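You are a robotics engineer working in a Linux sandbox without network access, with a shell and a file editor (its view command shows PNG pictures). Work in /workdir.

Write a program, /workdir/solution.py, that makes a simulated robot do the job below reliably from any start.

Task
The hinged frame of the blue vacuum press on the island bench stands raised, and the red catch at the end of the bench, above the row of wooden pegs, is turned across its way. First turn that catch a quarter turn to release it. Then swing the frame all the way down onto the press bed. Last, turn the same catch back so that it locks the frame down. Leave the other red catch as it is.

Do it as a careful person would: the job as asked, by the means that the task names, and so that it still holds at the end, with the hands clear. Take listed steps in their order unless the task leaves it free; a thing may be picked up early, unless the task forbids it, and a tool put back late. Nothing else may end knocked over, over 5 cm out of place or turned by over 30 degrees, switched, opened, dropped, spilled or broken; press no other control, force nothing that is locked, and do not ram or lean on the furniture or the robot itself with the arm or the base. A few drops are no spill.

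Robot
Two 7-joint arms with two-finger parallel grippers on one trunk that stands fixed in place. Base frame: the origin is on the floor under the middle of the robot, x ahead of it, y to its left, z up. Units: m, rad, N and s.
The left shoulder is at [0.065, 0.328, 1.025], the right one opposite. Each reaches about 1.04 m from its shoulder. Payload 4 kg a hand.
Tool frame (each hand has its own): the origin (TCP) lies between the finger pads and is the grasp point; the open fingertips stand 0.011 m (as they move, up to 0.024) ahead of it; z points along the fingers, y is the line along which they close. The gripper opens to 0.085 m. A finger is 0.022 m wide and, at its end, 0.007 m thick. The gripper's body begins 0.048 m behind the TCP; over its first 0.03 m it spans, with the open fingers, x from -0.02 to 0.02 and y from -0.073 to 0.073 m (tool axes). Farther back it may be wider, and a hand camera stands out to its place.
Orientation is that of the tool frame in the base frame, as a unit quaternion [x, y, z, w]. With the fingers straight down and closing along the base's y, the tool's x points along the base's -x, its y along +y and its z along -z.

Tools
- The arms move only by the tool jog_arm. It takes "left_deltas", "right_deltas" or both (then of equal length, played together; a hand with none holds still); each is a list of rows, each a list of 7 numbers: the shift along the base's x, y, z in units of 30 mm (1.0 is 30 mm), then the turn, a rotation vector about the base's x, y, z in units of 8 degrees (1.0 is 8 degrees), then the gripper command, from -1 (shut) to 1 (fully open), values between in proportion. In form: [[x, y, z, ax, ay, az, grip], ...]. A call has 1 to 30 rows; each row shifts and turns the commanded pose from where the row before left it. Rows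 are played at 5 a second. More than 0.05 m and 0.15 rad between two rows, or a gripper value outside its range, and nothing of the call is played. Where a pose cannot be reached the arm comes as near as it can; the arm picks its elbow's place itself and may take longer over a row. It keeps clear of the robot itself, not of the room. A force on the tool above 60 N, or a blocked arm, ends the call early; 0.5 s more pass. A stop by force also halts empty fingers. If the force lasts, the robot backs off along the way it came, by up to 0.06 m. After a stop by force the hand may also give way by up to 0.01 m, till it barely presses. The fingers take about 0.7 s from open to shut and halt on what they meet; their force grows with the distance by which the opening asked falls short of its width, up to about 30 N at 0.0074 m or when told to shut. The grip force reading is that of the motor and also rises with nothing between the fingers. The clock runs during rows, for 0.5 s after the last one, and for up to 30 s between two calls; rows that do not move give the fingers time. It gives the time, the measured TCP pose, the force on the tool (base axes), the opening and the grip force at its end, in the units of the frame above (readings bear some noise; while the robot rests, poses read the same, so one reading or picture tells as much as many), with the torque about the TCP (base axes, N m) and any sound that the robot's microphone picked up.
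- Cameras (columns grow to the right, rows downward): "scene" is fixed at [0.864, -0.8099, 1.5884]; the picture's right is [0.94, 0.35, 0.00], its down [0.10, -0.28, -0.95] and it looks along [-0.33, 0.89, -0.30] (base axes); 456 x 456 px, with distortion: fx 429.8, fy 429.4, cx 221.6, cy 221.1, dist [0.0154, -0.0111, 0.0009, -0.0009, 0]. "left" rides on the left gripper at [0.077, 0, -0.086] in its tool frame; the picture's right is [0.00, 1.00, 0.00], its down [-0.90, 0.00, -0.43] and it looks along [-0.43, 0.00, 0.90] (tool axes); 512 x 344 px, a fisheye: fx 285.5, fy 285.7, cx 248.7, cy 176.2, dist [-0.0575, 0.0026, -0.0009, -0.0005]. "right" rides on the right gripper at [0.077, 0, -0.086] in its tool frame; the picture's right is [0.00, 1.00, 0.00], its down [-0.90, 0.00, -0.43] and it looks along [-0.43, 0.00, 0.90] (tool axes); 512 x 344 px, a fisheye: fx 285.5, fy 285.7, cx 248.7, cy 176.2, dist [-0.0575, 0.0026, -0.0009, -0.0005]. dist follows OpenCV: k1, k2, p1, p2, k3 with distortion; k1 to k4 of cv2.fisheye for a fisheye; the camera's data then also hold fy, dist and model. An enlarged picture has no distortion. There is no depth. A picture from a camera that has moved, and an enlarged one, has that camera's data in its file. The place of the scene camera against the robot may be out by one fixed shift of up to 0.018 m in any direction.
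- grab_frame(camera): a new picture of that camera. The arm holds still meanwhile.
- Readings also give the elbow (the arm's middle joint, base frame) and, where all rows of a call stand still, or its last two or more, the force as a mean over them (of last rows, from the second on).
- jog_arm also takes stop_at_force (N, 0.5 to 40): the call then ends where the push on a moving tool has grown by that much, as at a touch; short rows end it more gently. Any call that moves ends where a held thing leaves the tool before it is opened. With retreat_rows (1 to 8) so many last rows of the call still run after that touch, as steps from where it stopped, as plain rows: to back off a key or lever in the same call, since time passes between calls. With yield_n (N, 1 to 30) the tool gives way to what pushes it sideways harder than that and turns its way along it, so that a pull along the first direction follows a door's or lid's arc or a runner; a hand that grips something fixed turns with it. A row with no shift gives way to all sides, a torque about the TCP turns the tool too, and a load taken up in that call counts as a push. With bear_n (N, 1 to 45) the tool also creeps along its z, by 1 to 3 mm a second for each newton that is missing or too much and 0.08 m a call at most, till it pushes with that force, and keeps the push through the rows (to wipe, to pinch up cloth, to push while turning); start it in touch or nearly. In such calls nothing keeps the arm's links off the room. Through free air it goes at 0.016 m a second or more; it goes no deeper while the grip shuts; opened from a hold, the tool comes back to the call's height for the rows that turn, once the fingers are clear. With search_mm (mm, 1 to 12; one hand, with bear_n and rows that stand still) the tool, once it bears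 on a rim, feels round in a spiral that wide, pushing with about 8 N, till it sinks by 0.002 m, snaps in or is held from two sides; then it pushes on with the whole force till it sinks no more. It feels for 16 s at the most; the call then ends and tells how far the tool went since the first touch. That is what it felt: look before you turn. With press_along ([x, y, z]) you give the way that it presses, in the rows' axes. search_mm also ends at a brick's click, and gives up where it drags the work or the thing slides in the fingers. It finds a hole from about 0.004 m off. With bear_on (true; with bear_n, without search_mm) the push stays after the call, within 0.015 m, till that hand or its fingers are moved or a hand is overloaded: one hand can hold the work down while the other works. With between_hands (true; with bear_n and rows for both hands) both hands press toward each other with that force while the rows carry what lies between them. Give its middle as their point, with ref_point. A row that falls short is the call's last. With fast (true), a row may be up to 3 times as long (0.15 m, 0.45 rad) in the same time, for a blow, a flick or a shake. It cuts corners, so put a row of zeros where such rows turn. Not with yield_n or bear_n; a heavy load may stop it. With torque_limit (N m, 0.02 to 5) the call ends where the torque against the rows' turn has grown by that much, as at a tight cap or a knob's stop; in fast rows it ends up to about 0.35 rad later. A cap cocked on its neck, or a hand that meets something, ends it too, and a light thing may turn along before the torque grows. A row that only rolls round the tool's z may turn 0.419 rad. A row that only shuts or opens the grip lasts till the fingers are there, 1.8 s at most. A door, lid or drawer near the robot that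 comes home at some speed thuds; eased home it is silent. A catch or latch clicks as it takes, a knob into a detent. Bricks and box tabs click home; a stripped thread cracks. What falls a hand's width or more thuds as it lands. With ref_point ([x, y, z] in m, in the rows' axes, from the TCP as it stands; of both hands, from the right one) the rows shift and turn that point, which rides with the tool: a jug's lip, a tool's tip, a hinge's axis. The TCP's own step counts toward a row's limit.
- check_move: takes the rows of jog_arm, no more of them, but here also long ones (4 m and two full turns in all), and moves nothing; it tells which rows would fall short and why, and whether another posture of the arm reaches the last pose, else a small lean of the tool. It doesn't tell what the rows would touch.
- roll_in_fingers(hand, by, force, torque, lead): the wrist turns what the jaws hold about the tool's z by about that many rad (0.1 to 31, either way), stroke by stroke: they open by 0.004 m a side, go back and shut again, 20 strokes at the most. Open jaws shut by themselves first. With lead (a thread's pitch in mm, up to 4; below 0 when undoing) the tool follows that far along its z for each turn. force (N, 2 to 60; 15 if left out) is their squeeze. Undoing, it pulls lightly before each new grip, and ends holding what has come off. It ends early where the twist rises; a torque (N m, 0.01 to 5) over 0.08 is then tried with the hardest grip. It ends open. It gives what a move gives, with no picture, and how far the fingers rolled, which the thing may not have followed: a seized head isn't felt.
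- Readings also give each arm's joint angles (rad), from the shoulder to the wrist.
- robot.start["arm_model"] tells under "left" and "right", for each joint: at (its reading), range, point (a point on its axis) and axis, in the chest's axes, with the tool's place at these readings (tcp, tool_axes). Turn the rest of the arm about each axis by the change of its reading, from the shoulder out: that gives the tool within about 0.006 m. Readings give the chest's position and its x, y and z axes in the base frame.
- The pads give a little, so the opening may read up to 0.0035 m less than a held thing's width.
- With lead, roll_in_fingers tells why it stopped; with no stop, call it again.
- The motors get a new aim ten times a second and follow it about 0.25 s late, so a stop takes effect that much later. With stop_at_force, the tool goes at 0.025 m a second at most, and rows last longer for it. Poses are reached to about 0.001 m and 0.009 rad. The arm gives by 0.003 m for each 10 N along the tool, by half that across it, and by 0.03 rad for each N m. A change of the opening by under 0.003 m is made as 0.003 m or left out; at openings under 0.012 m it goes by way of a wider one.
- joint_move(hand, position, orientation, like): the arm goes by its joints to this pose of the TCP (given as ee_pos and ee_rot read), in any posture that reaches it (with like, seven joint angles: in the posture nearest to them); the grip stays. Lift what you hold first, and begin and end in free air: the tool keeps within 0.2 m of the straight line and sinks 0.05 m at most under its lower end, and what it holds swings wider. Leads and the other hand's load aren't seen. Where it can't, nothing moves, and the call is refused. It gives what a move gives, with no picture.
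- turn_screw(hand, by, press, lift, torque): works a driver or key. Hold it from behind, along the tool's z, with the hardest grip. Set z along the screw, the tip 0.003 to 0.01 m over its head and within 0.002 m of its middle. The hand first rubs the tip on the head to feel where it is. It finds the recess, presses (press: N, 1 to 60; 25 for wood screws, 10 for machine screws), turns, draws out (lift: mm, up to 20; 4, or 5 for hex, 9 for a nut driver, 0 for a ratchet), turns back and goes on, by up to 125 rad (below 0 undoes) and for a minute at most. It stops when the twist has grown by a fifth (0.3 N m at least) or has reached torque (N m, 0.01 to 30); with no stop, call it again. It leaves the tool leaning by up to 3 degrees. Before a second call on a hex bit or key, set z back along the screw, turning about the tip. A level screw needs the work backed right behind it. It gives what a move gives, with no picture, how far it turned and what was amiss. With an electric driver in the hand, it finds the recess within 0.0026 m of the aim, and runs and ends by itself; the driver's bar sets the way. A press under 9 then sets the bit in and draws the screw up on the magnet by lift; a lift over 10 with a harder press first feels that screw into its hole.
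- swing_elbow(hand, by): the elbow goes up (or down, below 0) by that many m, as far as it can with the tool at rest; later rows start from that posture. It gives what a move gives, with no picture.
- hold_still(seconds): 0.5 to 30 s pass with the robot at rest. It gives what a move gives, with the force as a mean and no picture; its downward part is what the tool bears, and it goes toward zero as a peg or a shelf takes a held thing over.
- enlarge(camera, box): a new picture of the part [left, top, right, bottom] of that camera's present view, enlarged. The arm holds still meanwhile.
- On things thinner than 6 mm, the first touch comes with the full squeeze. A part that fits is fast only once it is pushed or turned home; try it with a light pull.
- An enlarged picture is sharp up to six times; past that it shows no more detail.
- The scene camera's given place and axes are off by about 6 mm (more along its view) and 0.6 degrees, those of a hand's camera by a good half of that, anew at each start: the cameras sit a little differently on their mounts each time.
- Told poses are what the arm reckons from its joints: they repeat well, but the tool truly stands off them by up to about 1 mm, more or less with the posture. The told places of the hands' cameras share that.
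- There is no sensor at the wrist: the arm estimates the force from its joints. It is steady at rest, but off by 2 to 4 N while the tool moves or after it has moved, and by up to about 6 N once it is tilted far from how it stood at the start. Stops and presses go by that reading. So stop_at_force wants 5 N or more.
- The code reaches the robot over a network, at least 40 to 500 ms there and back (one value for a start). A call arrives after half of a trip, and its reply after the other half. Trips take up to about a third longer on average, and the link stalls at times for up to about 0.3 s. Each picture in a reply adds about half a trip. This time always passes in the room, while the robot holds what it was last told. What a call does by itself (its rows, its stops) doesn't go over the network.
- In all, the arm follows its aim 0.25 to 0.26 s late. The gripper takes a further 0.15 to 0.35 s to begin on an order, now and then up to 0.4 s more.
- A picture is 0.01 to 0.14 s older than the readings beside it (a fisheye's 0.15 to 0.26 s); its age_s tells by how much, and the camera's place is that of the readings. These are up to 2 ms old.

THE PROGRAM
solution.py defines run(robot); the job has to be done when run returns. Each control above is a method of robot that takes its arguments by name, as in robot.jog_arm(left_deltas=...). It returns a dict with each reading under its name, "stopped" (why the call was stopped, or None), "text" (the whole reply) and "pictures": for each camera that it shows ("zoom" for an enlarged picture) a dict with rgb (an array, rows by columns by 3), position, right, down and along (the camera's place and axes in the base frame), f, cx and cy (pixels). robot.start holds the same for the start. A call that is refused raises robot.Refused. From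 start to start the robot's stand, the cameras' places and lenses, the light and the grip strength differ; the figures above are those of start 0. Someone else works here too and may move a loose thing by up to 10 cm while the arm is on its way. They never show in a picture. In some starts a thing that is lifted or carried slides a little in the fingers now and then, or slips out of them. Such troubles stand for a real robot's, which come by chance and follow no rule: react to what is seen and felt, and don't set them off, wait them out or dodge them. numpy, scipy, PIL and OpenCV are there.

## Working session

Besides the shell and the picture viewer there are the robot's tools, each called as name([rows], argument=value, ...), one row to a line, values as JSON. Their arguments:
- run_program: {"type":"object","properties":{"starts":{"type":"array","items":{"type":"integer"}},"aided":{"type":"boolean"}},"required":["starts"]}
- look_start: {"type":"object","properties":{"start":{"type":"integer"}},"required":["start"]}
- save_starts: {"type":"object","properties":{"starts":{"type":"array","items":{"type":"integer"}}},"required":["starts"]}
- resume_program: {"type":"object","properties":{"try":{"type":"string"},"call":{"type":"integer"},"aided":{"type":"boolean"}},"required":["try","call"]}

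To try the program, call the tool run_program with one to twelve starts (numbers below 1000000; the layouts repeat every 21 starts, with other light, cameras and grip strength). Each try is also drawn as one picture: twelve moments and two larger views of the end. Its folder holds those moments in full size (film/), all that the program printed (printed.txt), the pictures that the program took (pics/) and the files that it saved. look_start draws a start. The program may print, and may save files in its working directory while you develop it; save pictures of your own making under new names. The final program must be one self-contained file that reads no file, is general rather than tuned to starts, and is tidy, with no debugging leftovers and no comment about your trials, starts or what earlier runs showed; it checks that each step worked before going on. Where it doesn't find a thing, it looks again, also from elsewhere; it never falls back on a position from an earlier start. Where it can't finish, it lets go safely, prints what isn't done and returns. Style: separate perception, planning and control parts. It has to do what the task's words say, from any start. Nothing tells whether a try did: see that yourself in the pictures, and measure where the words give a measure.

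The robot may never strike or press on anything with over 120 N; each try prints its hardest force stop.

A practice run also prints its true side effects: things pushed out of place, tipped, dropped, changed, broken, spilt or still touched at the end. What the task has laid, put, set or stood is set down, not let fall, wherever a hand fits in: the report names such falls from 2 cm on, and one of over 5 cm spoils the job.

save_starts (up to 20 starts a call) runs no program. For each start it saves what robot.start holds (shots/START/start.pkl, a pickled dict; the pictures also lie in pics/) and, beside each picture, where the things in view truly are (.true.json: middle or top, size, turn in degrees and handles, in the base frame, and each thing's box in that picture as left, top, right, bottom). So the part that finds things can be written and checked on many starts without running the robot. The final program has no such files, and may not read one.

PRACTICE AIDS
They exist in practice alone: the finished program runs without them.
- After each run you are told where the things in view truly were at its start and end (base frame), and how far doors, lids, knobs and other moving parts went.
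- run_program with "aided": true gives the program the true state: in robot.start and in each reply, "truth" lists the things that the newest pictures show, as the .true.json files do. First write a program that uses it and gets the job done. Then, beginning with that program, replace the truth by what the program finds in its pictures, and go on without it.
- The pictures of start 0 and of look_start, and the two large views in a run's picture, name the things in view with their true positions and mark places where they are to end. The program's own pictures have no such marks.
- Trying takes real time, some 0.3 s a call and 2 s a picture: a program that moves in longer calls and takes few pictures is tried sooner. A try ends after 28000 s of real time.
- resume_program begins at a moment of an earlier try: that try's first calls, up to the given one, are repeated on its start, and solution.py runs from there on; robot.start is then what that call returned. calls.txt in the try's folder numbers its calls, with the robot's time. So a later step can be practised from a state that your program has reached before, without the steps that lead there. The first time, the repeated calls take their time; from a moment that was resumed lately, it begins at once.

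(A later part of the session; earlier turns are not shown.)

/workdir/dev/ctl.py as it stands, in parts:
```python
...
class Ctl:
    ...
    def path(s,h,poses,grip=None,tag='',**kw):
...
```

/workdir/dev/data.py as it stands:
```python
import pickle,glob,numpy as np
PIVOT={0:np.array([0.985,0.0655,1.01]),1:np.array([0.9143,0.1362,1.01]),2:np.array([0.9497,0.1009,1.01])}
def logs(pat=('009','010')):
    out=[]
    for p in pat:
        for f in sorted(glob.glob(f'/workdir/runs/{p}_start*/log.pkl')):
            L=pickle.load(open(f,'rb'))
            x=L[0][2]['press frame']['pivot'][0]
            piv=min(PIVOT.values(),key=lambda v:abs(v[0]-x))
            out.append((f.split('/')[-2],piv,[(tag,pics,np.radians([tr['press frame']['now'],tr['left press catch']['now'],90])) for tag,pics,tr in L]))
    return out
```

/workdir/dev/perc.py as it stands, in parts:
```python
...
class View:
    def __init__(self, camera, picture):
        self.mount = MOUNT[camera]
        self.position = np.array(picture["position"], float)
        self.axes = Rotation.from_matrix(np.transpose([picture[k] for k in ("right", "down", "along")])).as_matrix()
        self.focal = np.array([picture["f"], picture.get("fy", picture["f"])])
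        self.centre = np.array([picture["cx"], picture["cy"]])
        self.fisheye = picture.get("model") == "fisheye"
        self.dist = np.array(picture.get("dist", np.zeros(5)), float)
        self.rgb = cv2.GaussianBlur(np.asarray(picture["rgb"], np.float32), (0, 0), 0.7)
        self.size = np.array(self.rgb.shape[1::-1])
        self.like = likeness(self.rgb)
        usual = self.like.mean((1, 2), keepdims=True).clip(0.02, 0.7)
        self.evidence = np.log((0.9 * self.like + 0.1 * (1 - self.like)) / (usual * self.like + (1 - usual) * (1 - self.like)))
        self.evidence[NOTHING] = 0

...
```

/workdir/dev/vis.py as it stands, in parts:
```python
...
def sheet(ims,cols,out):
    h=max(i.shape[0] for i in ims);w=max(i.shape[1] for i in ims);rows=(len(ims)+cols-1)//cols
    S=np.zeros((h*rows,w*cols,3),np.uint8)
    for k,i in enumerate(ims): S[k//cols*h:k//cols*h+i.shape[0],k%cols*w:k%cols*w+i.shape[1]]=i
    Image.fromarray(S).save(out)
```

```bash
cd /workdir && cat > dev/perc2.py <<'EOF'
import itertools

import cv2
import numpy as np
from scipy.ndimage import map_coordinates
from scipy.spatial.transform import Rotation
from scipy.special import expit

UP = np.array([0.0, 0.0, 1.0])
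DEG = np.pi / 180


def unit(vectors):
    vectors = np.asarray(vectors, float)
    return vectors / np.linalg.norm(vectors, axis=-1, keepdims=True)


def turn(vector):
    return Rotation.from_rotvec(vector).as_matrix()


# --------------------------------------------------------------------------------------
# Model of the press
#
# The body's origin is the middle of the hinge; x points to the front, z up. A state
# vector holds that origin, one angle for each part (the body's is its heading) and how
# far each camera sits off its stated mount.
# --------------------------------------------------------------------------------------

ORIGIN = slice(0, 3)
BODY, FRAME, LEFT_CATCH, RIGHT_CATCH = 3, 4, 5, 6
MOUNT = {"left": slice(7, 13), "right": slice(13, 19), "scene": slice(19, 25)}
SIDE = {LEFT_CATCH: -1, RIGHT_CATCH: 1}
LOCKED, RELEASED = 0.0, 90 * DEG

OTHER, BED, BLUE, METAL, SHEET, RED = range(6)
CATCH_AXIS = np.array([0.3926, 0.278, 0.0])
CATCH_BOXES = [(RED, (-0.0114, -0.0089, 0.0288), (0.0423, 0.0089, 0.0342)),
               (RED, (-0.0213, -0.0046, 0.0342), (0.0213, 0.0046, 0.0566))]
BOXES = {
    BODY: [(BLUE, (0.0, -0.258, -0.11), (0.441, 0.258, -0.008)),
           (BED, (0.022, -0.24, -0.0074), (0.4226, 0.24, -0.0064))],
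    FRAME: [(METAL, (0.0, -0.26, 0.0), (0.436, -0.226, 0.0256)),
            (METAL, (0.0, 0.226, 0.0), (0.436, 0.26, 0.0256)),
            (METAL, (0.0, -0.226, 0.0), (0.036, 0.226, 0.0256)),
            (METAL, (0.408, -0.226, 0.0), (0.436, 0.226, 0.0256)),
            (SHEET, (0.036, -0.226, 0.0196), (0.408, 0.226, 0.0231))],
    LEFT_CATCH: CATCH_BOXES,
    RIGHT_CATCH: CATCH_BOXES,
}


def part_pose(state, part):
    """Origin and axes of a part in the base frame."""
    origin, axes = state[ORIGIN], turn(UP * state[BODY])
    if part == FRAME:
        return origin, axes @ turn([0, -state[FRAME], 0])
    if part in SIDE:
        side = SIDE[part]
        return origin + axes @ (CATCH_AXIS * [1, side, 1]), axes @ turn(UP * side * (state[part] - RELEASED))
    return origin, axes


def with_angle(state, part, angle):
    state = state.copy()
    state[part] = angle
    return state


def cast(state, eye, rays, parts=BOXES):
    """Material and distance at which each ray from the eye meets the model."""
    material, depth = np.full(len(rays), OTHER), np.full(len(rays), np.inf)
    for part in parts:
        origin, axes = part_pose(state, part)
        start, slope = (eye - origin) @ axes, 1 / (axes.T @ rays.T + 1e-12)
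        for kind, low, high in BOXES[part]:
            a, b = (low - start)[:, None] * slope, (high - start)[:, None] * slope
            enter, leave = np.minimum(a, b).max(0), np.maximum(a, b).min(0)
            hit = (0 < enter) & (enter < leave) & (enter < depth)
            material[hit], depth[hit] = kind, enter[hit]
    return material, depth


def edge_points(boxes):
    """Points spread along the edges of the boxes, and each edge's direction."""
    points, directions = [], []
    for kind, low, high in boxes:
        size = np.subtract(high, low)
        for axis, corner in itertools.product(range(3), itertools.product((0.0, 1.0), repeat=2)):
            count = round(size[axis] / (0.006 if kind == RED else 0.012))
            points += [low + size * np.insert(corner, axis, (i + 0.5) / count) for i in range(count)]
            directions += [np.eye(3)[axis]] * count
    return np.array(points), np.array(directions)


EDGES = {part: edge_points(boxes) for part, boxes in BOXES.items()}

# --------------------------------------------------------------------------------------
# Perception
# --------------------------------------------------------------------------------------

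# Colour borders that are measured: inner material, outer material, and the mix of
# log red, green and blue that is higher on the inner side in any light.
BORDERS = ((BLUE, BED, (-1, 0, 1)), (SHEET, METAL, (1, 0, -1)), (RED, OTHER, (1, -2, 1)))
ANGLES = {FRAME: np.arange(0, 90, 2) * DEG,
          LEFT_CATCH: np.arange(-30, 125, 5) * DEG,
          RIGHT_CATCH: np.arange(-30, 125, 5) * DEG}
HAND_MOUNT_SPREAD = [0.0025, 0.0025, 0.005] + [0.3 * DEG] * 3
SCENE_MOUNT_SPREAD = [0.006, 0.006, 0.014] + [0.5 * DEG] * 3
FIRST_SPREAD = np.array([0.02] * 3 + [5 * DEG] * 4 + HAND_MOUNT_SPREAD * 2 + SCENE_MOUNT_SPREAD)
DRIFT_SPREAD = np.array([0.0007] * 3 + [0.1 * DEG] * 4 + [0.0] * 18)
EDGE_NOISE = 1.5


def likeness(log_rgb):
    """For each material, a picture of how much each pixel looks like it (0 to 1)."""
    red, green, blue = log_rgb.transpose(2, 0, 1)
    warmth = red - blue
    is_red = expit((red - 2 * green + blue - 0.25) / 0.05) * expit((red - green - 0.35) / 0.05)
    grey = expit((0.33 - warmth) / 0.04) * expit((warmth + 0.2) / 0.04) * (1 - is_red)
    return np.stack([1 - is_red,
                     grey * expit((green - np.log(85)) / 0.1),
                     expit((-0.16 - warmth) / 0.04),
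                     grey * expit((green - np.log(40)) / 0.1),
                     expit((warmth - 0.31) / 0.04) * (1 - is_red),
                     is_red])


def sample(image, pixels):
    return map_coordinates(image, [pixels[..., 1], pixels[..., 0]], order=1, mode="nearest")


class View:
    """One picture with its camera's geometry."""

    def __init__(self, camera, picture):
        self.mount = MOUNT[camera]
        self.position = np.array(picture["position"], float)
        axes = np.transpose([picture[name] for name in ("right", "down", "along")])
        self.axes = Rotation.from_matrix(axes).as_matrix()
        self.focal = np.array([picture["f"], picture.get("fy", picture["f"])])
        self.centre = np.array([picture["cx"], picture["cy"]])
        self.fisheye = picture.get("model") == "fisheye"
        self.dist = np.array(picture.get("dist", np.zeros(5)), float)
        self.rgb = cv2.GaussianBlur(np.asarray(picture["rgb"], np.float32), (0, 0), 0.7)
        self.size = np.array(self.rgb.shape[1::-1])
        self.log_rgb = np.log(self.rgb + 4)
        self.like = likeness(self.log_rgb)
        usual = self.like.mean((1, 2), keepdims=True).clip(0.02, 0.7)
        self.evidence = np.log((0.1 + 0.8 * self.like) / (usual * self.like + (1 - usual) * (1 - self.like)))
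        self.evidence[OTHER] = 0

    def pose(self, state):
        offset = state[self.mount]
        return self.position + self.axes @ offset[:3], self.axes @ turn(offset[3:])

    def project(self, state, points):
        eye, axes = self.pose(state)
        local = (points - eye) @ axes
        flat = local[:, :2] / np.maximum(local[:, 2:], 1e-4)
        radius = np.linalg.norm(flat, axis=1, keepdims=True) + 1e-12
        if self.fisheye:
            angle = np.arctan(radius)
            flat = flat / radius * angle * np.polyval([*self.dist[::-1], 1], angle ** 2)
        else:
            k1, k2, p1, p2, k3 = self.dist
            bent = flat * (np.polyval([k3, k2, k1, 1], radius ** 2) + 2 * flat @ [[p2], [p1]]) + radius ** 2 * [p2, p1]
            flat = np.where(radius < 1, bent, flat)
        return flat * self.focal + self.centre

    def rays(self, state, pixels):
        undistort = cv2.fisheye.undistortPoints if self.fisheye else cv2.undistortPoints
        flat = undistort(((pixels - self.centre) / self.focal)[:, None], np.eye(3), self.dist)[:, 0]
        return unit(np.c_[flat, np.ones(len(flat))]) @ self.pose(state)[1].T

    def shows(self, pixels, margin=0):
        return ((pixels >= margin) & (pixels < self.size - margin)).all(-1)

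    def grid(self, state, part):
        """Pixels at which to compare the model: close round a catch, else the whole picture."""
        low, high = np.zeros(2), self.size - 1
        if part in SIDE:
            corners = part_pose(state, part)[0] + list(itertools.product((-0.05, 0.05), (-0.05, 0.05), (0.02, 0.065)))
            pixels = self.project(state, corners)
            low, high = pixels.min(0).clip(low, high), pixels.max(0).clip(low, high)
        steps = np.linspace(low, high, 50).round().astype(int)
        return np.array(list(itertools.product(np.unique(steps[:, 0]), np.unique(steps[:, 1]))))

    def red_spots(self):
        _, _, stats, centres = cv2.connectedComponentsWithStats((self.like[RED] > 0.5).astype(np.uint8))
        areas = stats[1:, cv2.CC_STAT_AREA]
        return [centres[1 + i] for i in np.argsort(-areas)[:10] if areas[i] >= 15]


def best_match(states, views, part, drawn=BOXES):
    """The state whose colours agree best with the views."""
    scores = np.zeros(len(states))
    for view in views:
        pixels = view.grid(states[0], part)
        eye, rays = view.pose(states[0])[0], view.rays(states[0], pixels)
        scores += [view.evidence[cast(state, eye, rays, drawn)[0], pixels[:, 1], pixels[:, 0]].sum() for state in states]
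    return states[scores.argmax()]


def red_things(state, views):
    """Points near the robot at which two views both show something red."""
    sights = [[(view.pose(state)[0], view.rays(state, spot[None])[0]) for spot in view.red_spots()] for view in views]
    points = []
    for first, second in itertools.combinations(sights, 2):
        for (eye_a, ray_a), (eye_b, ray_b) in itertools.product(first, second):
            ranges = np.linalg.lstsq(np.c_[ray_a, -ray_b], eye_b - eye_a, rcond=None)[0]
            a, b = eye_a + ranges[0] * ray_a, eye_b + ranges[1] * ray_b
            point = (a + b) / 2
            if (ranges.min() > 0.1 and np.linalg.norm(a - b) < 0.03 and np.linalg.norm(point - UP) < 1.3
                    and all(np.linalg.norm(point - known) > 0.015 for known in points)):
                points.append(point)
    return points


def search(views):
    """A rough state from nothing: each red thing is tried as either catch, at every heading."""
    blank = np.zeros(len(FIRST_SPREAD))
    states = []
    for point, catch, heading in itertools.product(red_things(blank, views), SIDE, np.arange(-180, 180, 4) * DEG):
        state = with_angle(blank, BODY, heading)
        state[ORIGIN] = point - part_pose(state, catch)[0] - 0.043 * UP
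        states.append(state)
    return best_match(states, views, BODY, drawn=[BODY]) if states else None


def find_borders(state, view, part, reach):
    """Look for a part's colour borders within `reach` pixels of where the model has them.

    Gives the model points, the borders' normals and the pixels found, and the number sought.
    """
    origin, axes = part_pose(state, part)
    local, directions = EDGES[part]
    eye, points = view.pose(state)[0], origin + local @ axes.T
    pixels = view.project(state, points)
    unhidden = cast(state, eye, unit(points - eye))[1] > np.linalg.norm(points - eye, axis=1) - 0.001
    visible = view.shows(pixels, 6) & unhidden
    found, sought = [(np.zeros((0, 3)), np.zeros((0, 2)), np.zeros((0, 2)))], 0
    if not visible.any():
        return found[0], sought
    ahead = view.project(state, points + 0.0005 * directions @ axes.T)
    local, pixels, normals = local[visible], pixels[visible], unit((ahead - pixels)[visible] + 1e-12) @ [[0, 1], [-1, 0]]
    beside = np.transpose([cast(state, eye, view.rays(state, pixels + normals * step))[0] for step in (-3, -0.3, 0.3, 3)])
    if part in SIDE:
        beside[beside != RED] = OTHER
    steps = np.arange(-reach, reach + 0.1, 0.25)
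    for inner, outer, contrast in BORDERS:
        pattern = np.array([inner, inner, outer, outer])
        way = 1 * (beside == pattern).all(1) - (beside == pattern[::-1]).all(1)
        if not way.any():
            continue
        outward = (normals * way[:, None])[way != 0, None]
        line = pixels[way != 0, None] + outward * steps[:, None]
        inside, outside, shade = line - 2.5 * outward, line + 2.5 * outward, view.log_rgb @ contrast
        plausible = (sample(view.like[inner], inside) > 0.3) & (sample(shade, inside) - sample(shade, outside) > 0.15)
        change = [sample(plane, line + outward) - sample(plane, line - outward) for plane in view.rgb.transpose(2, 0, 1)]
        strength = np.pad(plausible * np.linalg.norm(change, axis=0), ((0, 0), (1, 1)))
        rows, best = np.arange(len(line)), strength[:, 1:-1].argmax(1)
        peak = np.minimum(strength[rows, best], strength[rows, best + 2]) > 8
        found.append((local[way != 0][peak], outward[peak, 0], line[rows, best][peak]))
        sought += len(line)
    return [np.concatenate(column) for column in zip(*found)], sought


def border_errors(state, view, part, borders):
    """Pixels by which the model misses the borders found."""
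    local, normals, pixels = borders
    origin, axes = part_pose(state, part)
    return ((view.project(state, origin + local @ axes.T) - pixels) * normals).sum(1)


def refine(prior, covariance, views):
    """Fit the model to the borders in the views (an iterated, robust Kalman update).

    Gives the state, its covariance and, for each part, the border points met and sought.
    """
    state, firmness = prior, np.linalg.inv(covariance)
    for reach in (12, 8, 5, 3, 3):
        sights = [(view, part, *find_borders(state, view, part, reach)) for view in views for part in BOXES]

        def errors(at):
            return np.concatenate([border_errors(at, view, part, borders) for view, part, borders, _ in sights])

        error = errors(state)
        slope = np.transpose([(errors(state + nudge) - error) / 1e-5 for nudge in 1e-5 * np.eye(len(state))])
        for _ in range(3):
            weighted = slope.T / (EDGE_NOISE ** 2 * (1 + (3 * error / reach) ** 2))
            information = firmness + weighted @ slope
            state = state - np.linalg.solve(information, weighted @ error + firmness @ (state - prior))
            error = errors(state)
    tally = {part: np.zeros(2) for part in BOXES}
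    for view, part, borders, sought in sights:
        tally[part] += (abs(border_errors(state, view, part, borders)) < 2).sum(), sought
    return state, np.linalg.inv(information), tally


class PressTracker:
    """What is known of the press, from all the pictures that fitted so far."""

    def __init__(self):
        self.state = self.covariance = None

    def locate(self, views):
        """Find the whole press anew. Tells whether it was found."""
        state = search(views)
        return state is not None and self._fit(state, np.diag(FIRST_SPREAD ** 2), views, list(ANGLES))

    def follow(self, views, parts):
        """Measure the angles of these parts anew and sharpen the rest. Tells whether the views fitted."""
        covariance = self.covariance + np.diag(DRIFT_SPREAD ** 2)
        covariance[parts, parts] += FIRST_SPREAD[parts] ** 2
        return self._fit(self.state, covariance, views, parts)

    def _fit(self, state, covariance, views, parts):
        for part in parts:
            state = best_match([with_angle(state, part, angle) for angle in ANGLES[part]], views, part)
        self.rough = state
        state, covariance, tally = refine(state, covariance, views)
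        self.tally = tally
        if not all(tally[part][0] >= max(10, 0.4 * tally[part][1]) for part in parts):
            return False
        self.state, self.covariance = state, covariance
        return True
EOF
cat > dev/t2.py <<'EOF'
import sys,time,importlib; sys.path.insert(0,'/workdir/dev')
import numpy as np
pc=importlib.import_module(sys.argv[1])
from data import logs
np.set_printoptions(precision=1,suppress=True,linewidth=200,sign=' ')
PARTS={'survey':None,'hover90':[5],'hover0':[5],'released':[5],'half':[4,5,6],'prebar':[4],'barout':[4],'closed':[4,5,6],'closed90':[5],'locked':[5],'end':[4,5,6]}
E={}
for name,piv,seq in logs(sys.argv[2].split(',')):
    T=pc.PressTracker();print(name)
    for tag,pics,ang in seq:
        if tag not in PARTS: continue
        views=[pc.View(c,p) for c,p in pics.items()]
        t=time.time()
        ok=T.locate(views) if tag=='survey' else T.follow(views,PARTS[tag])
        if T.state is None: print('lost',T.rough,T.tally);break
        tru=np.r_[piv,-135*pc.DEG,ang,np.zeros(18)]
        s=T.state;A=pc.part_pose(tru,3)[1]
        ek=(pc.part_pose(s,5)[0]-pc.part_pose(tru,5)[0])@A*1e3
        def fp(s,l): o,a=pc.part_pose(s,4);return o+a@l
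        Af=pc.part_pose(tru,4)[1]
        er=(fp(s,[.33,-.256,.01])-fp(tru,[.33,-.256,.01]))@Af*1e3;eb=(fp(s,[.438,0,.055])-fp(tru,[.438,0,.055]))@Af*1e3
        ea=np.degrees(s[3:7]-tru[3:7])
        E.setdefault(tag,[]).append(np.r_[ek,er,eb,ea])
        print(f'  {tag:9s}',int(ok),f'{time.time()-t:.1f}s','K',ek,'rail',er,'bar',eb,'ang',ea,' '.join(f'{int(a)}/{int(b)}' for a,b in T.tally.values()))
np.set_printoptions(precision=2)
for tag,e in E.items():
    e=np.array(e);print(f'{tag:9s} mean',e.mean(0),'\n          max ',abs(e).max(0))
EOF
time python3 dev/t2.py perc2 009,010 > tmp/t2.txt; head -40 tmp/t2.txt; grep -c ' 0 [0-9.]*s' tmp/t2.txt; tail -22 tmp/t2.txt
```

```text
009_start3
  survey    1 0.6s K [-1.8  1.8  3.2] rail [ 1.9  1.8  0.1] bar [ 2.3  1.8 -0.9] ang [ 0.  -0.5  1.9 -0.8] 179/322 165/203 105/107 58/80
  hover90   1 0.1s K [-0.7 -0.4  1.1] rail [ 0.7 -0.5 -1.3] bar [ 1.  -0.5 -2. ] ang [ 0.  -0.4  0.4 -0.6] 59/102 1/4 33/34 0/0
  hover0    1 0.1s K [-0.3  0.2  1. ] rail [ 0.8  0.  -1.5] bar [ 1.  0. -2.] ang [ 0.1 -0.4  0.2 -0.6] 16/31 0/0 30/33 0/0
  released  1 0.1s K [-0.5  0.2  1.1] rail [ 0.8 -0.1 -1.3] bar [ 1.  -0.1 -1.8] ang [ 0.1 -0.4 -0.1 -0.6] 56/105 0/2 33/33 0/0
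  half      1 0.3s K [-0.4  0.3  0.4] rail [-0.2  0.1  1.1] bar [-0.6  0.2  1.5] ang [ 0.1  0.1 -0.  -1. ] 159/247 200/237 101/111 28/37
  prebar    1 0.1s K [-0.6 -0.5  0.9] rail [-0.  -0.7  0.2] bar [-0.2 -0.6  0.1] ang [ 0.1 -0.1 -0.1 -0.8] 83/84 62/71 0/42 0/0
  barout    1 0.1s K [-0.1 -0.4  1.4] rail [-0.1 -0.5 -0.2] bar [-0.3 -0.3 -0.8] ang [ 0.1 -0.3 -0.3 -0.9] 0/0 29/53 18/18 0/0
  closed    1 0.3s K [-0.2  0.5  1.7] rail [-0.3  0.3  1. ] bar [-1.1  0.6  0.7] ang [ 0.2 -0.1  0.5 -2. ] 0/0 400/406 97/111 59/79
  closed90  1 0.1s K [-0.6  0.1  1.4] rail [-0.6 -0.1  1.4] bar [-1.4  0.3  1.4] ang [ 0.2 -0.  -0.  -1.9] 0/0 40/50 33/33 0/0
  locked    1 0.1s K [-0.7  0.5  1.2] rail [-0.7  0.3  1.1] bar [-1.7  0.7  1. ] ang [ 0.2 -0.  -0.1 -1.9] 0/0 26/26 33/33 0/0
  end       1 0.3s K [-0.6  0.3  1.6] rail [-0.6  0.1  0.7] bar [-1.3  0.5  0.4] ang [ 0.2 -0.1  1.1 -1.3] 0/0 397/404 100/108 55/79
009_start4
  survey    1 0.7s K [ 1.3 -1.1  2.2] rail [ 2.6 -1.6 -3.7] bar [ 2.9 -1.6 -4.5] ang [ 0.1 -0.6  1.4 -3.3] 273/358 186/223 99/104 68/82
  hover90   1 0.1s K [ 2.  -0.6  2.4] rail [ 3.1 -0.5 -3.9] bar [ 3.6 -0.5 -5.1] ang [-0.  -0.6  0.2 -3.2] 74/98 0/4 34/34 0/0
  hover0    1 0.1s K [ 0.7  1.1  0.5] rail [ 0.9  1.  -3.8] bar [ 1.3  1.  -4.9] ang [ 0.  -0.6  0.3 -3.2] 22/29 0/0 30/33 0/0
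  released  1 0.1s K [ 0.5  0.6  0.7] rail [ 0.9  0.7 -3.7] bar [ 1.4  0.7 -4.9] ang [-0.  -0.6  0.5 -3.2] 81/99 0/0 33/33 0/0
  half      1 0.4s K [ 0.7  0.8  0.2] rail [ 0.6  0.7 -0.1] bar [ 0.5  0.8  0. ] ang [ 0.   0.  -0.5 -1.3] 205/254 290/322 103/106 29/36
  prebar    1 0.1s K [ 0.5 -0.1  0.5] rail [ 0.7 -0.1  0. ] bar [ 0.6 -0.1  0. ] ang [ 0.  -0.  -0.6 -1.1] 86/87 54/63 0/40 0/0
  barout    1 0.1s K [ 0.6  0.1  0.4] rail [ 0.6  0.1  0.2] bar [ 0.4  0.2  0.1] ang [ 0.1 -0.  -0.7 -1. ] 0/0 43/57 15/18 0/0
  closed    1 0.3s K [ 0.7  0.6  1. ] rail [ 0.6  0.5  0.7] bar [ 0.4  0.7  0.5] ang [ 0.1 -0.1 -0.3  0.3] 0/0 382/389 102/106 62/76
  closed90  1 0.1s K [ 0.8  0.6  0.7] rail [ 0.8  0.5  0.9] bar [ 0.3  0.7  0.9] ang [ 0.1  0.   0.2  0.5] 0/0 33/48 33/33 0/0
  locked    1 0.1s K [ 0.3  0.9  0.8] rail [ 0.2  0.7  0.7] bar [-0.3  1.   0.7] ang [ 0.1 -0.   0.2  0.4] 0/0 24/24 33/33 0/0
  end       1 0.3s K [ 0.4  0.7  1.1] rail [ 0.4  0.6  0.4] bar [ 0.2  0.8  0.2] ang [ 0.1 -0.1  0.3 -1.5] 0/0 379/387 100/105 67/80
009_start5
  survey    1 0.7s K [-0.9  1.1 -0.9] rail [-1.2  0.8 -2.5] bar [-0.9  0.8 -3.2] ang [ 0.1 -0.5 -0.8 24.5] 209/324 184/217 70/102 51/73
  hover90   1 0.1s K [-0.7  0.7 -1.2] rail [-1.4  0.4 -2.7] bar [-1.1  0.5 -3.4] ang [ 0.1 -0.5  0.3 24.5] 82/102 0/4 33/34 0/0
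  hover0    1 0.1s K [-1.  -1.1 -0. ] rail [-0.4 -1.  -2.5] bar [ 0.1 -1.  -3.7] ang [-0.  -0.6 -0.2 24.4] 30/32 0/0 30/33 0/0
  released  1 0.1s K [ 0.1 -0.8  0.5] rail [ 0.5 -1.  -3.6] bar [ 1.  -0.9 -4.7] ang [ 0.  -0.7  0.7 24.4] 85/105 1/4 27/33 0/0
  half      1 0.3s K [ 0.5 -0.1 -0.4] rail [ 0.2 -0.4 -0.2] bar [-0.4 -0.2  0.3] ang [ 0.1  0.1  0.6  0.7] 169/244 172/200 66/107 23/36
  prebar    1 0.1s K [ 0.1 -0.3 -0.7] rail [-0.2 -0.5 -1.2] bar [-0.4 -0.4 -1.2] ang [ 0.1 -0.1  0.6  1.1] 83/84 64/72 0/42 0/0
  barout    1 0.1s K [ 0.1 -0.  -1.1] rail [ 0.  -0.1 -1. ] bar [-0.5  0.1 -1. ] ang [ 0.1  0.   0.4  1.1] 0/0 59/68 11/16 0/0
  closed    1 0.3s K [ 0.   0.7 -0.8] rail [-0.   0.5 -1.1] bar [-0.8  0.8 -1.2] ang [ 0.2 -0.1 -0.3  1.8] 0/0 381/415 73/107 56/76
  closed90  1 0.1s K [-0.3 -0.4 -1. ] rail [-0.4 -0.5 -1.1] bar [-0.9 -0.3 -1.2] ang [ 0.1 -0.   0.5  1.9] 0/0 34/51 28/33 0/0
  locked    1 0.1s K [-0.9 -1.1 -0.6] rail [-0.9 -1.3 -0.9] bar [-1.5 -1.  -1. ] ang [ 0.1 -0.1 -0.   1.7] 0/0 31/31 33/33 0/0
  end       1 0.3s K [-0.7  0.1  0.3] rail [-0.7 -0.1 -1.2] bar [-1.2  0.2 -1.8] ang [ 0.2 -0.3 -0.2  1.6] 0/0 395/412 81/102 59/76
010_start10
  survey    1 0.7s K [-1.5  0.1 -0.8] rail [-1.3 -0.  -1.2] bar [-1.2 -0.  -1.7] ang [ 0.  -0.4 -0.2  4.6] 317/390 195/237 97/102 63/74
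  hover90   1 0.1s K [ 0.2  2.2 -0.6] rail [-0.4  2.2 -2.6] bar [-0.1  2.2 -3.2] ang [ 0.  -0.4  0.3  4.7] 80/90 0/0 33/35 0/0
  hover0    1 0.1s K [-0.   0.6  0.5] rail [ 0.5  0.9 -2.1] bar [ 1.   0.9 -3.2] ang [-0.1 -0.4  0.   4.7] 29/30 0/0 31/35 0/0
1
survey    mean [ 0.39  0.25  0.93  1.06  0.24 -2.2   1.36  0.24 -2.95  0.   -0.4   0.81  5.22] 
          max  [  2.83   1.85   3.78   4.63   1.82   4.39   5.14   1.83   5.05   0.2    0.64   1.91  24.46]
hover90   mean [ 0.79  0.21  1.09  1.4   0.29 -2.5   1.76  0.29 -3.35 -0.02 -0.41  0.3   5.24] 
          max  [  2.54   2.18   4.09   4.89   2.15   3.92   5.3    2.15   5.11   0.11   0.59   0.47  24.48]
hover0    mean [-0.06  0.19  0.71  0.66  0.35 -2.23  1.1   0.34 -3.23 -0.04 -0.46  0.07  5.25] 
          max  [  0.99   1.09   1.21   1.4    1.01   3.79   1.92   1.02   4.86   0.15   0.6    0.29  24.44]
released  mean [ 0.19  0.06  1.    1.04  0.17 -2.5   1.48  0.16 -3.54 -0.03 -0.49  0.29  5.26] 
          max  [  0.78   1.02   1.43   1.62   1.28   3.68   2.16   1.26   4.87   0.14   0.66   0.65  24.43]
half      mean [ 0.55  0.49  0.25  0.57  0.34  0.21  0.26  0.42  0.47  0.07  0.05 -0.01 -0.83] 
          max  [ 1.08  1.19  0.57  1.03  1.12  1.11  0.94  1.16  1.48  0.16  0.09  0.59  1.75]
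prebar    mean [ 0.65 -0.1   0.43  0.77 -0.22 -0.28  0.59 -0.15 -0.25  0.06 -0.06 -0.08 -0.8 ] 
          max  [ 1.9   0.67  0.9   1.84  0.69  1.22  1.27  0.65  1.23  0.16  0.14  0.57  2.28]
barout    mean [ 0.72  0.09  0.2   0.71 -0.   -0.52  0.44  0.15 -0.75  0.08 -0.12 -0.2  -0.84] 
          max  [ 1.99  0.95  1.41  1.94  0.75  2.15  1.28  1.09  2.42  0.18  0.29  0.68  2.31]
closed    mean [ 0.67  0.44  0.52  0.63  0.32  0.31  0.16  0.53  0.24  0.11 -0.04  0.11 -0.41] 
          max  [ 1.35  0.74  1.68  1.31  0.57  1.15  1.07  0.87  1.25  0.2   0.12  1.08  2.5 ]
closed90  mean [ 0.27 -0.01  0.45  0.23 -0.11  0.62 -0.19  0.06  0.68  0.09  0.03  0.12 -0.3 ] 
          max  [ 0.8   0.78  1.43  0.75  0.92  1.38  1.43  0.7   1.36  0.18  0.12  0.48  2.41]
locked    mean [-0.08  0.12  0.53 -0.13 -0.01  0.5  -0.68  0.22  0.48  0.12 -0.01  0.12 -0.36] 
          max  [ 0.98  1.12  1.52  1.    1.26  1.24  1.69  1.01  1.15  0.21  0.07  0.32  2.49]
end       mean [ 0.12  0.24  0.69  0.1   0.14  0.04 -0.24  0.32 -0.18  0.1  -0.11  0.51 -0.98] 
          max  [ 0.7   0.71  1.57  0.71  0.63  1.24  1.32  0.77  1.75  0.18  0.27  1.1   2.7 ]
real	0m22.553s
user	0m22.257s
sys	0m0.492s
```

```bash
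cd /workdir && grep -E 'start|survey| 0 [0-9.]*s' tmp/t2.txt | head -30; cat > dev/t3.py <<'EOF'
import sys,importlib; sys.path.insert(0,'/workdir/dev')
import numpy as np,vis,cv2
pc=importlib.import_module(sys.argv[1])
from data import logs
ims=[]
for name,piv,seq in logs():
    tag,pics,ang=seq[0];views=[pc.View(c,p) for c,p in pics.items()]
    T=pc.PressTracker();T.locate(views);s=T.state
    row=[]
    for part in(5,6):
        for v,p in zip(views,pics.values()):
            c=v.project(s,(pc.part_pose(s,part)[0]+[0,0,.04])[None])[0]
            im=cv2.getRectSubPix(np.asarray(p['rgb']),(50,50),(float(round(c[0]))+.5,float(round(c[1]))+.5))
            lk=cv2.getRectSubPix((v.like[5]*255).astype(np.uint8),(50,50),(float(round(c[0]))+.5,float(round(c[1]))+.5))
            ims+=[cv2.resize(im,None,fx=3,fy=3,interpolation=cv2.INTER_NEAREST),cv2.resize(np.dstack([lk]*3),None,fx=3,fy=3,interpolation=cv2.INTER_NEAREST)]
vis.sheet(ims,12,'/workdir/tmp/o.png')
EOF
python3 dev/t3.py perc2
```

```text
009_start3
  survey    1 0.6s K [-1.8  1.8  3.2] rail [ 1.9  1.8  0.1] bar [ 2.3  1.8 -0.9] ang [ 0.  -0.5  1.9 -0.8] 179/322 165/203 105/107 58/80
009_start4
  survey    1 0.7s K [ 1.3 -1.1  2.2] rail [ 2.6 -1.6 -3.7] bar [ 2.9 -1.6 -4.5] ang [ 0.1 -0.6  1.4 -3.3] 273/358 186/223 99/104 68/82
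009_start5
  survey    1 0.7s K [-0.9  1.1 -0.9] rail [-1.2  0.8 -2.5] bar [-0.9  0.8 -3.2] ang [ 0.1 -0.5 -0.8 24.5] 209/324 184/217 70/102 51/73
010_start10
  survey    1 0.7s K [-1.5  0.1 -0.8] rail [-1.3 -0.  -1.2] bar [-1.2 -0.  -1.7] ang [ 0.  -0.4 -0.2  4.6] 317/390 195/237 97/102 63/74
010_start11
  survey    1 0.6s K [ 2.6 -1.2  3.8] rail [ 4.6 -0.9 -2.8] bar [ 5.1 -0.9 -3.9] ang [-0.1 -0.4  1.7  0.7] 197/338 190/214 99/109 62/76
010_start6
  survey    1 0.5s K [ 1.2  1.1 -0.1] rail [ 0.5  1.4 -2. ] bar [ 0.8  1.3 -2.5] ang [-0.1 -0.1  1.5  1.6] 229/323 172/200 123/126 58/76
010_start7
  survey    1 0.7s K [-0.1 -0.7 -0. ] rail [ 0.   0.1 -2.4] bar [ 0.8  0.  -4. ] ang [-0.2 -0.4  0.8 -2.4] 277/379 209/255 94/103 107/118
010_start8
  survey    1 0.5s K [ 2.8  0.1  1.5] rail [ 2.8 -0.1 -4.4] bar [ 3.  -0.1 -5.1] ang [ 0.1 -0.5  0.8 13. ] 248/335 180/212 94/103 67/72
  prebar    0 0.1s K [ 1.  -0.1  0.3] rail [ 0.9 -0.4 -0. ] bar [ 0.4 -0.3  0.4] ang [ 0.1  0.  -0.5 -0.8] 84/138 18/86 0/42 0/0
010_start9
  survey    1 0.6s K [-0.2  1.1 -0.5] rail [-0.5  0.7 -0.9] bar [-0.6  0.7 -0.8] ang [ 0.1 -0.1  0.2  8.9] 221/331 185/205 117/122 65/73
survey    mean [ 0.39  0.25  0.93  1.06  0.24 -2.2   1.36  0.24 -2.95  0.   -0.4   0.81  5.22] 
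```

View /workdir/tmp/o.png

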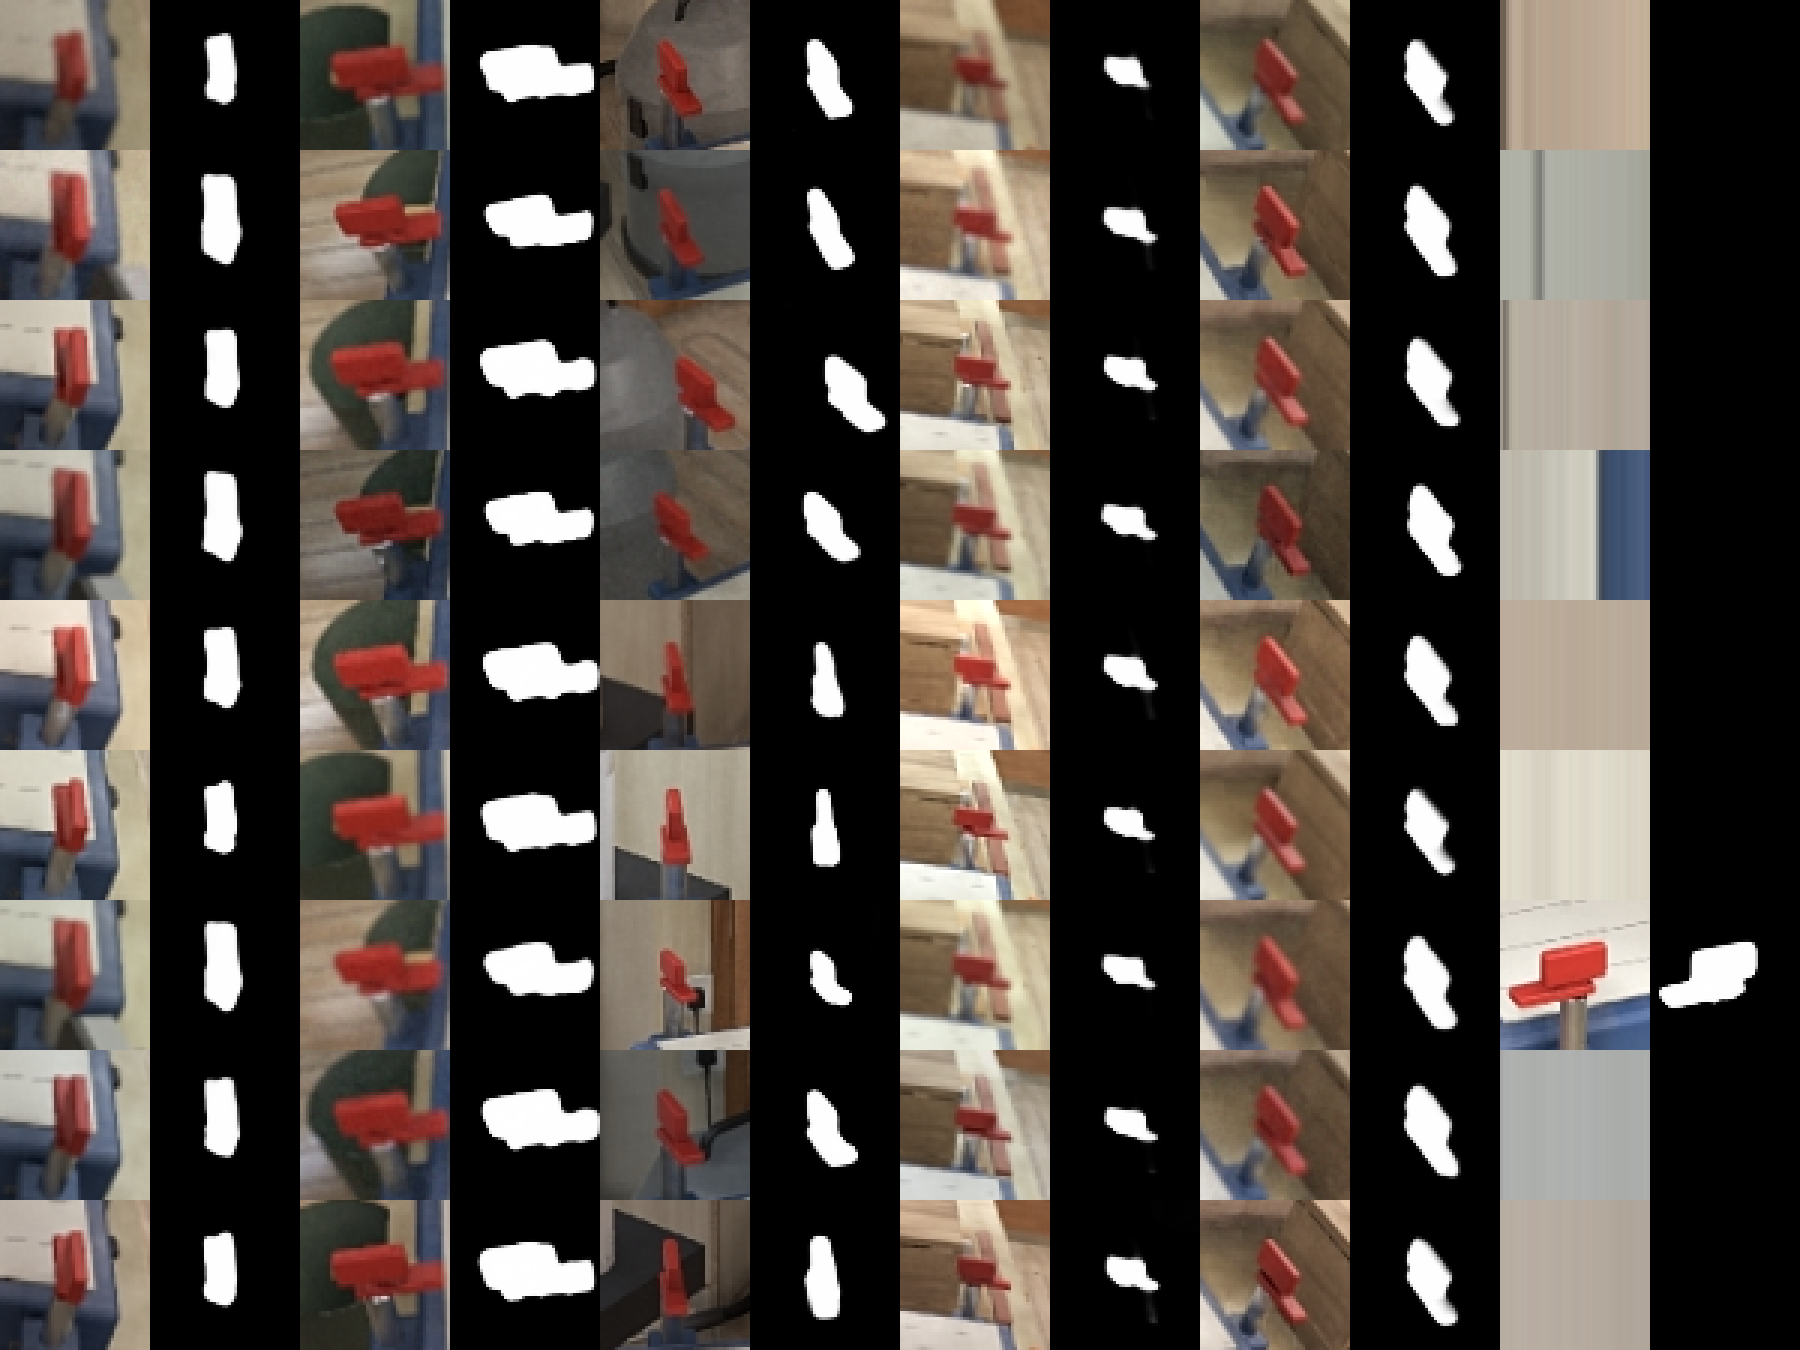

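```bash
cd /workdir && cat runs/010_start7/printed.txt | sed -e 's/ q \[[^]]*\]//' | cut -c1-230; python3 - <<'EOF'
import sys; sys.path.insert(0,'dev')
from data import logs
import numpy as np
for n,p,seq in logs(): print(n,[(t,np.degrees(a[:2]).round(1).tolist()) for t,_,a in seq if t in('released','half','closed','end')])
EOF
```

```text
ready left 5.2 None [0.3601, 0.3005, 1.2995] F [-1.5, 0.3, 1.7] T [0.3, 0.18, 0.31] o 0.0853 []
ready right 10.1 None [0.3597, -0.2999, 1.3001] F [-3.0, 5.3, 3.1] T [-0.6, 0.33, -1.19] o 0.0853 []
jaw left 13.9 None [0.3601, 0.3005, 1.2995] F [-0.9, -0.7, 1.2] T [0.24, 0.21, 0.33] o 0.0505 []
hover left 18.8 None [0.4398, 0.0549, 1.1319] F [1.8, 0.5, -0.7] T [0.06, 0.38, 0.12] o 0.0505 []
hover left 24.1 None [0.4397, 0.0541, 1.1323] F [1.8, 0.8, -1.1] T [0.02, 0.39, -0.05] o 0.0505 []
down left 28.7 None [0.4399, 0.0551, 1.0712] F [-0.6, 1.6, 0.1] T [-0.17, 0.04, 0.28] o 0.0505 []
jaw left 30.4 None [0.4402, 0.0557, 1.0717] F [0.2, 1.9, -0.9] T [-0.03, -0.1, 0.01] o 0.0099 []
turn left 36.5 None [0.4406, 0.0557, 1.0717] F [2.8, 1.5, -0.8] T [0.08, 0.1, 0.38] o 0.0099 []
jaw left 38.2 None [0.4395, 0.0552, 1.0716] F [0.1, -0.4, -1.9] T [0.04, -0.07, -0.03] o 0.0496 []
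up left 39.5 None [0.4402, 0.0547, 1.1319] F [0.9, 0.7, -0.7] T [-0.01, 0.31, -0.09] o 0.0496 []
back left 45.9 None [0.3609, 0.3005, 1.2998] F [-1.5, -1.0, 3.1] T [0.54, 0.3, 0.44] o 0.0496 []
ready left 46.8 None [0.3594, 0.3002, 1.2997] F [-0.9, -0.2, 2.8] T [0.5, 0.34, 0.31] o 0.0496 []
jaw left 48.3 None [0.3599, 0.3005, 1.3] F [-2.0, 0.1, 2.5] T [0.37, 0.25, 0.49] o 0.0853 []
check every row is in reach
check every row is in reach
prerail left 54.6 None [0.5707, 0.2533, 1.3073] F [-3.0, -0.4, 2.2] T [0.37, 0.44, 0.66] o 0.0853 []
in left 60.1 None [0.6229, 0.2072, 1.3004] F [-1.3, -1.1, 3.5] T [0.38, 0.52, 0.7] o 0.0853 []
jaw left 62.0 None [0.6233, 0.2073, 1.3011] F [0.9, 1.0, 3.3] T [0.25, -0.03, 1.03] o 0.0287 []
arc left 69.3 None [0.5394, 0.1235, 1.193] F [2.9, -1.5, 2.0] T [0.23, -0.06, 1.08] o 0.0287 []
jaw left 72.0 None [0.5391, 0.1231, 1.1926] F [-1.3, -2.1, 2.2] T [0.5, 0.31, 0.86] o 0.0705 []
out left 73.3 None [0.4991, 0.1547, 1.1959] F [-1.2, -1.6, 2.2] T [0.64, 0.31, 0.44] o 0.0705 []
back left 78.4 None [0.3608, 0.2994, 1.2999] F [-1.3, -0.8, 1.9] T [0.33, 0.12, 0.39] o 0.0705 []
ready left 79.3 None [0.3593, 0.3, 1.3003] F [-1.5, -0.2, 1.4] T [0.37, 0.18, 0.49] o 0.0705 []
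prebar right 85.3 None [0.6254, -0.1521, 1.3474] F [-2.7, 2.1, 2.8] T [-0.44, 0.13, -0.66] o 0.0853 []
jaw right 87.2 None [0.6252, -0.1522, 1.3476] F [-2.5, 1.8, 2.6] T [-0.38, 0.14, -0.6] o 0.0275 []
in right 92.6 None [0.6679, -0.1101, 1.2943] F [-1.8, 2.4, 3.9] T [-0.78, 0.08, -0.45] o 0.0275 []
jaw right 94.1 None [0.6668, -0.1117, 1.2924] F [-6.3, 0.6, 4.3] T [-0.83, 0.26, -0.64] o 0.0087 []
arc right 103.8 None [0.6016, -0.177, 1.0918] F [-4.0, 2.3, 8.0] T [-0.36, 0.89, -0.68] o 0.0087 []
home right 109.1 None [0.5986, -0.1797, 1.0653] F [-2.7, 3.1, 21.5] T [-0.5, 1.0, -0.99] o 0.0087 []
jaw right 111.0 None [0.5986, -0.1798, 1.0652] F [-1.5, 4.6, 5.2] T [-0.78, 0.73, -0.58] o 0.0284 []
out right 112.5 None [0.5427, -0.2353, 1.0703] F [-1.1, 4.3, 3.8] T [-0.55, 0.69, -0.67] o 0.0284 []
back right 117.9 None [0.3601, -0.3, 1.3006] F [-1.2, 3.6, 2.9] T [-0.52, 0.4, -0.85] o 0.0284 []
ready right 120.9 None [0.3601, -0.2999, 1.3001] F [-2.3, 4.4, 2.8] T [-0.55, 0.39, -0.82] o 0.0284 []
jaw left 124.4 None [0.3597, 0.2999, 1.3001] F [-0.8, 0.0, 3.0] T [0.33, 0.31, 0.41] o 0.0505 []
hover left 129.3 None [0.4401, 0.0542, 1.1318] F [-0.3, 2.6, -1.7] T [-0.35, -0.05, 0.11] o 0.0505 []
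down left 133.8 None [0.4401, 0.0552, 1.0718] F [-0.4, 0.0, -0.9] T [0.26, 0.02, 0.06] o 0.0505 []
jaw left 135.7 None [0.4404, 0.0552, 1.0717] F [0.7, -0.4, -0.1] T [0.18, 0.23, 0.1] o 0.0099 []
turn left 141.8 None [0.4405, 0.0553, 1.0718] F [1.7, -0.1, -0.6] T [0.13, 0.06, -0.06] o 0.0099 []
jaw left 143.7 None [0.4405, 0.0553, 1.0718] F [1.2, 0.1, -0.5] T [0.03, 0.22, 0.05] o 0.0496 []
up left 145.0 None [0.4398, 0.0558, 1.133] F [1.0, 0.6, -1.7] T [0.06, 0.09, 0.03] o 0.0496 []
back left 149.9 None [0.3598, 0.3002, 1.3001] F [-1.2, 0.0, 1.5] T [0.1, 0.14, 0.13] o 0.0496 []
009_start3 [('released', [60.0, 90.0]), ('half', [32.0, 90.0]), ('closed', [-0.0, 90.0]), ('end', [-0.0, -0.0])]
009_start4 [('released', [60.0, 90.0]), ('half', [32.0, 90.0]), ('closed', [-0.0, 90.0]), ('end', [-0.0, 0.0])]
009_start5 [('released', [60.0, 90.0]), ('half', [32.1, 90.0]), ('closed', [-0.0, 90.0]), ('end', [-0.0, 0.1])]
010_start10 [('released', [60.0, 90.0]), ('half', [31.8, 90.0]), ('closed', [-0.0, 90.0]), ('end', [-0.0, -0.0])]
010_start11 [('released', [60.0, 89.9]), ('half', [31.8, 89.9]), ('closed', [-0.0, 89.9]), ('end', [-0.0, 0.0])]
010_start6 [('released', [60.0, 90.0]), ('half', [32.1, 90.0]), ('closed', [-0.0, 90.0]), ('end', [-0.0, 0.0])]
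010_start7 [('released', [60.0, 90.0]), ('half', [31.7, 90.0]), ('closed', [-0.0, 90.0]), ('end', [-0.0, 0.0])]
010_start8 [('released', [60.0, 90.0]), ('half', [32.1, 90.0]), ('closed', [-0.0, 90.0]), ('end', [-0.0, -0.0])]
010_start9 [('released', [60.0, 90.0]), ('half', [31.9, 90.0]), ('closed', [-0.0, 90.0]), ('end', [-0.0, -0.0])]
```

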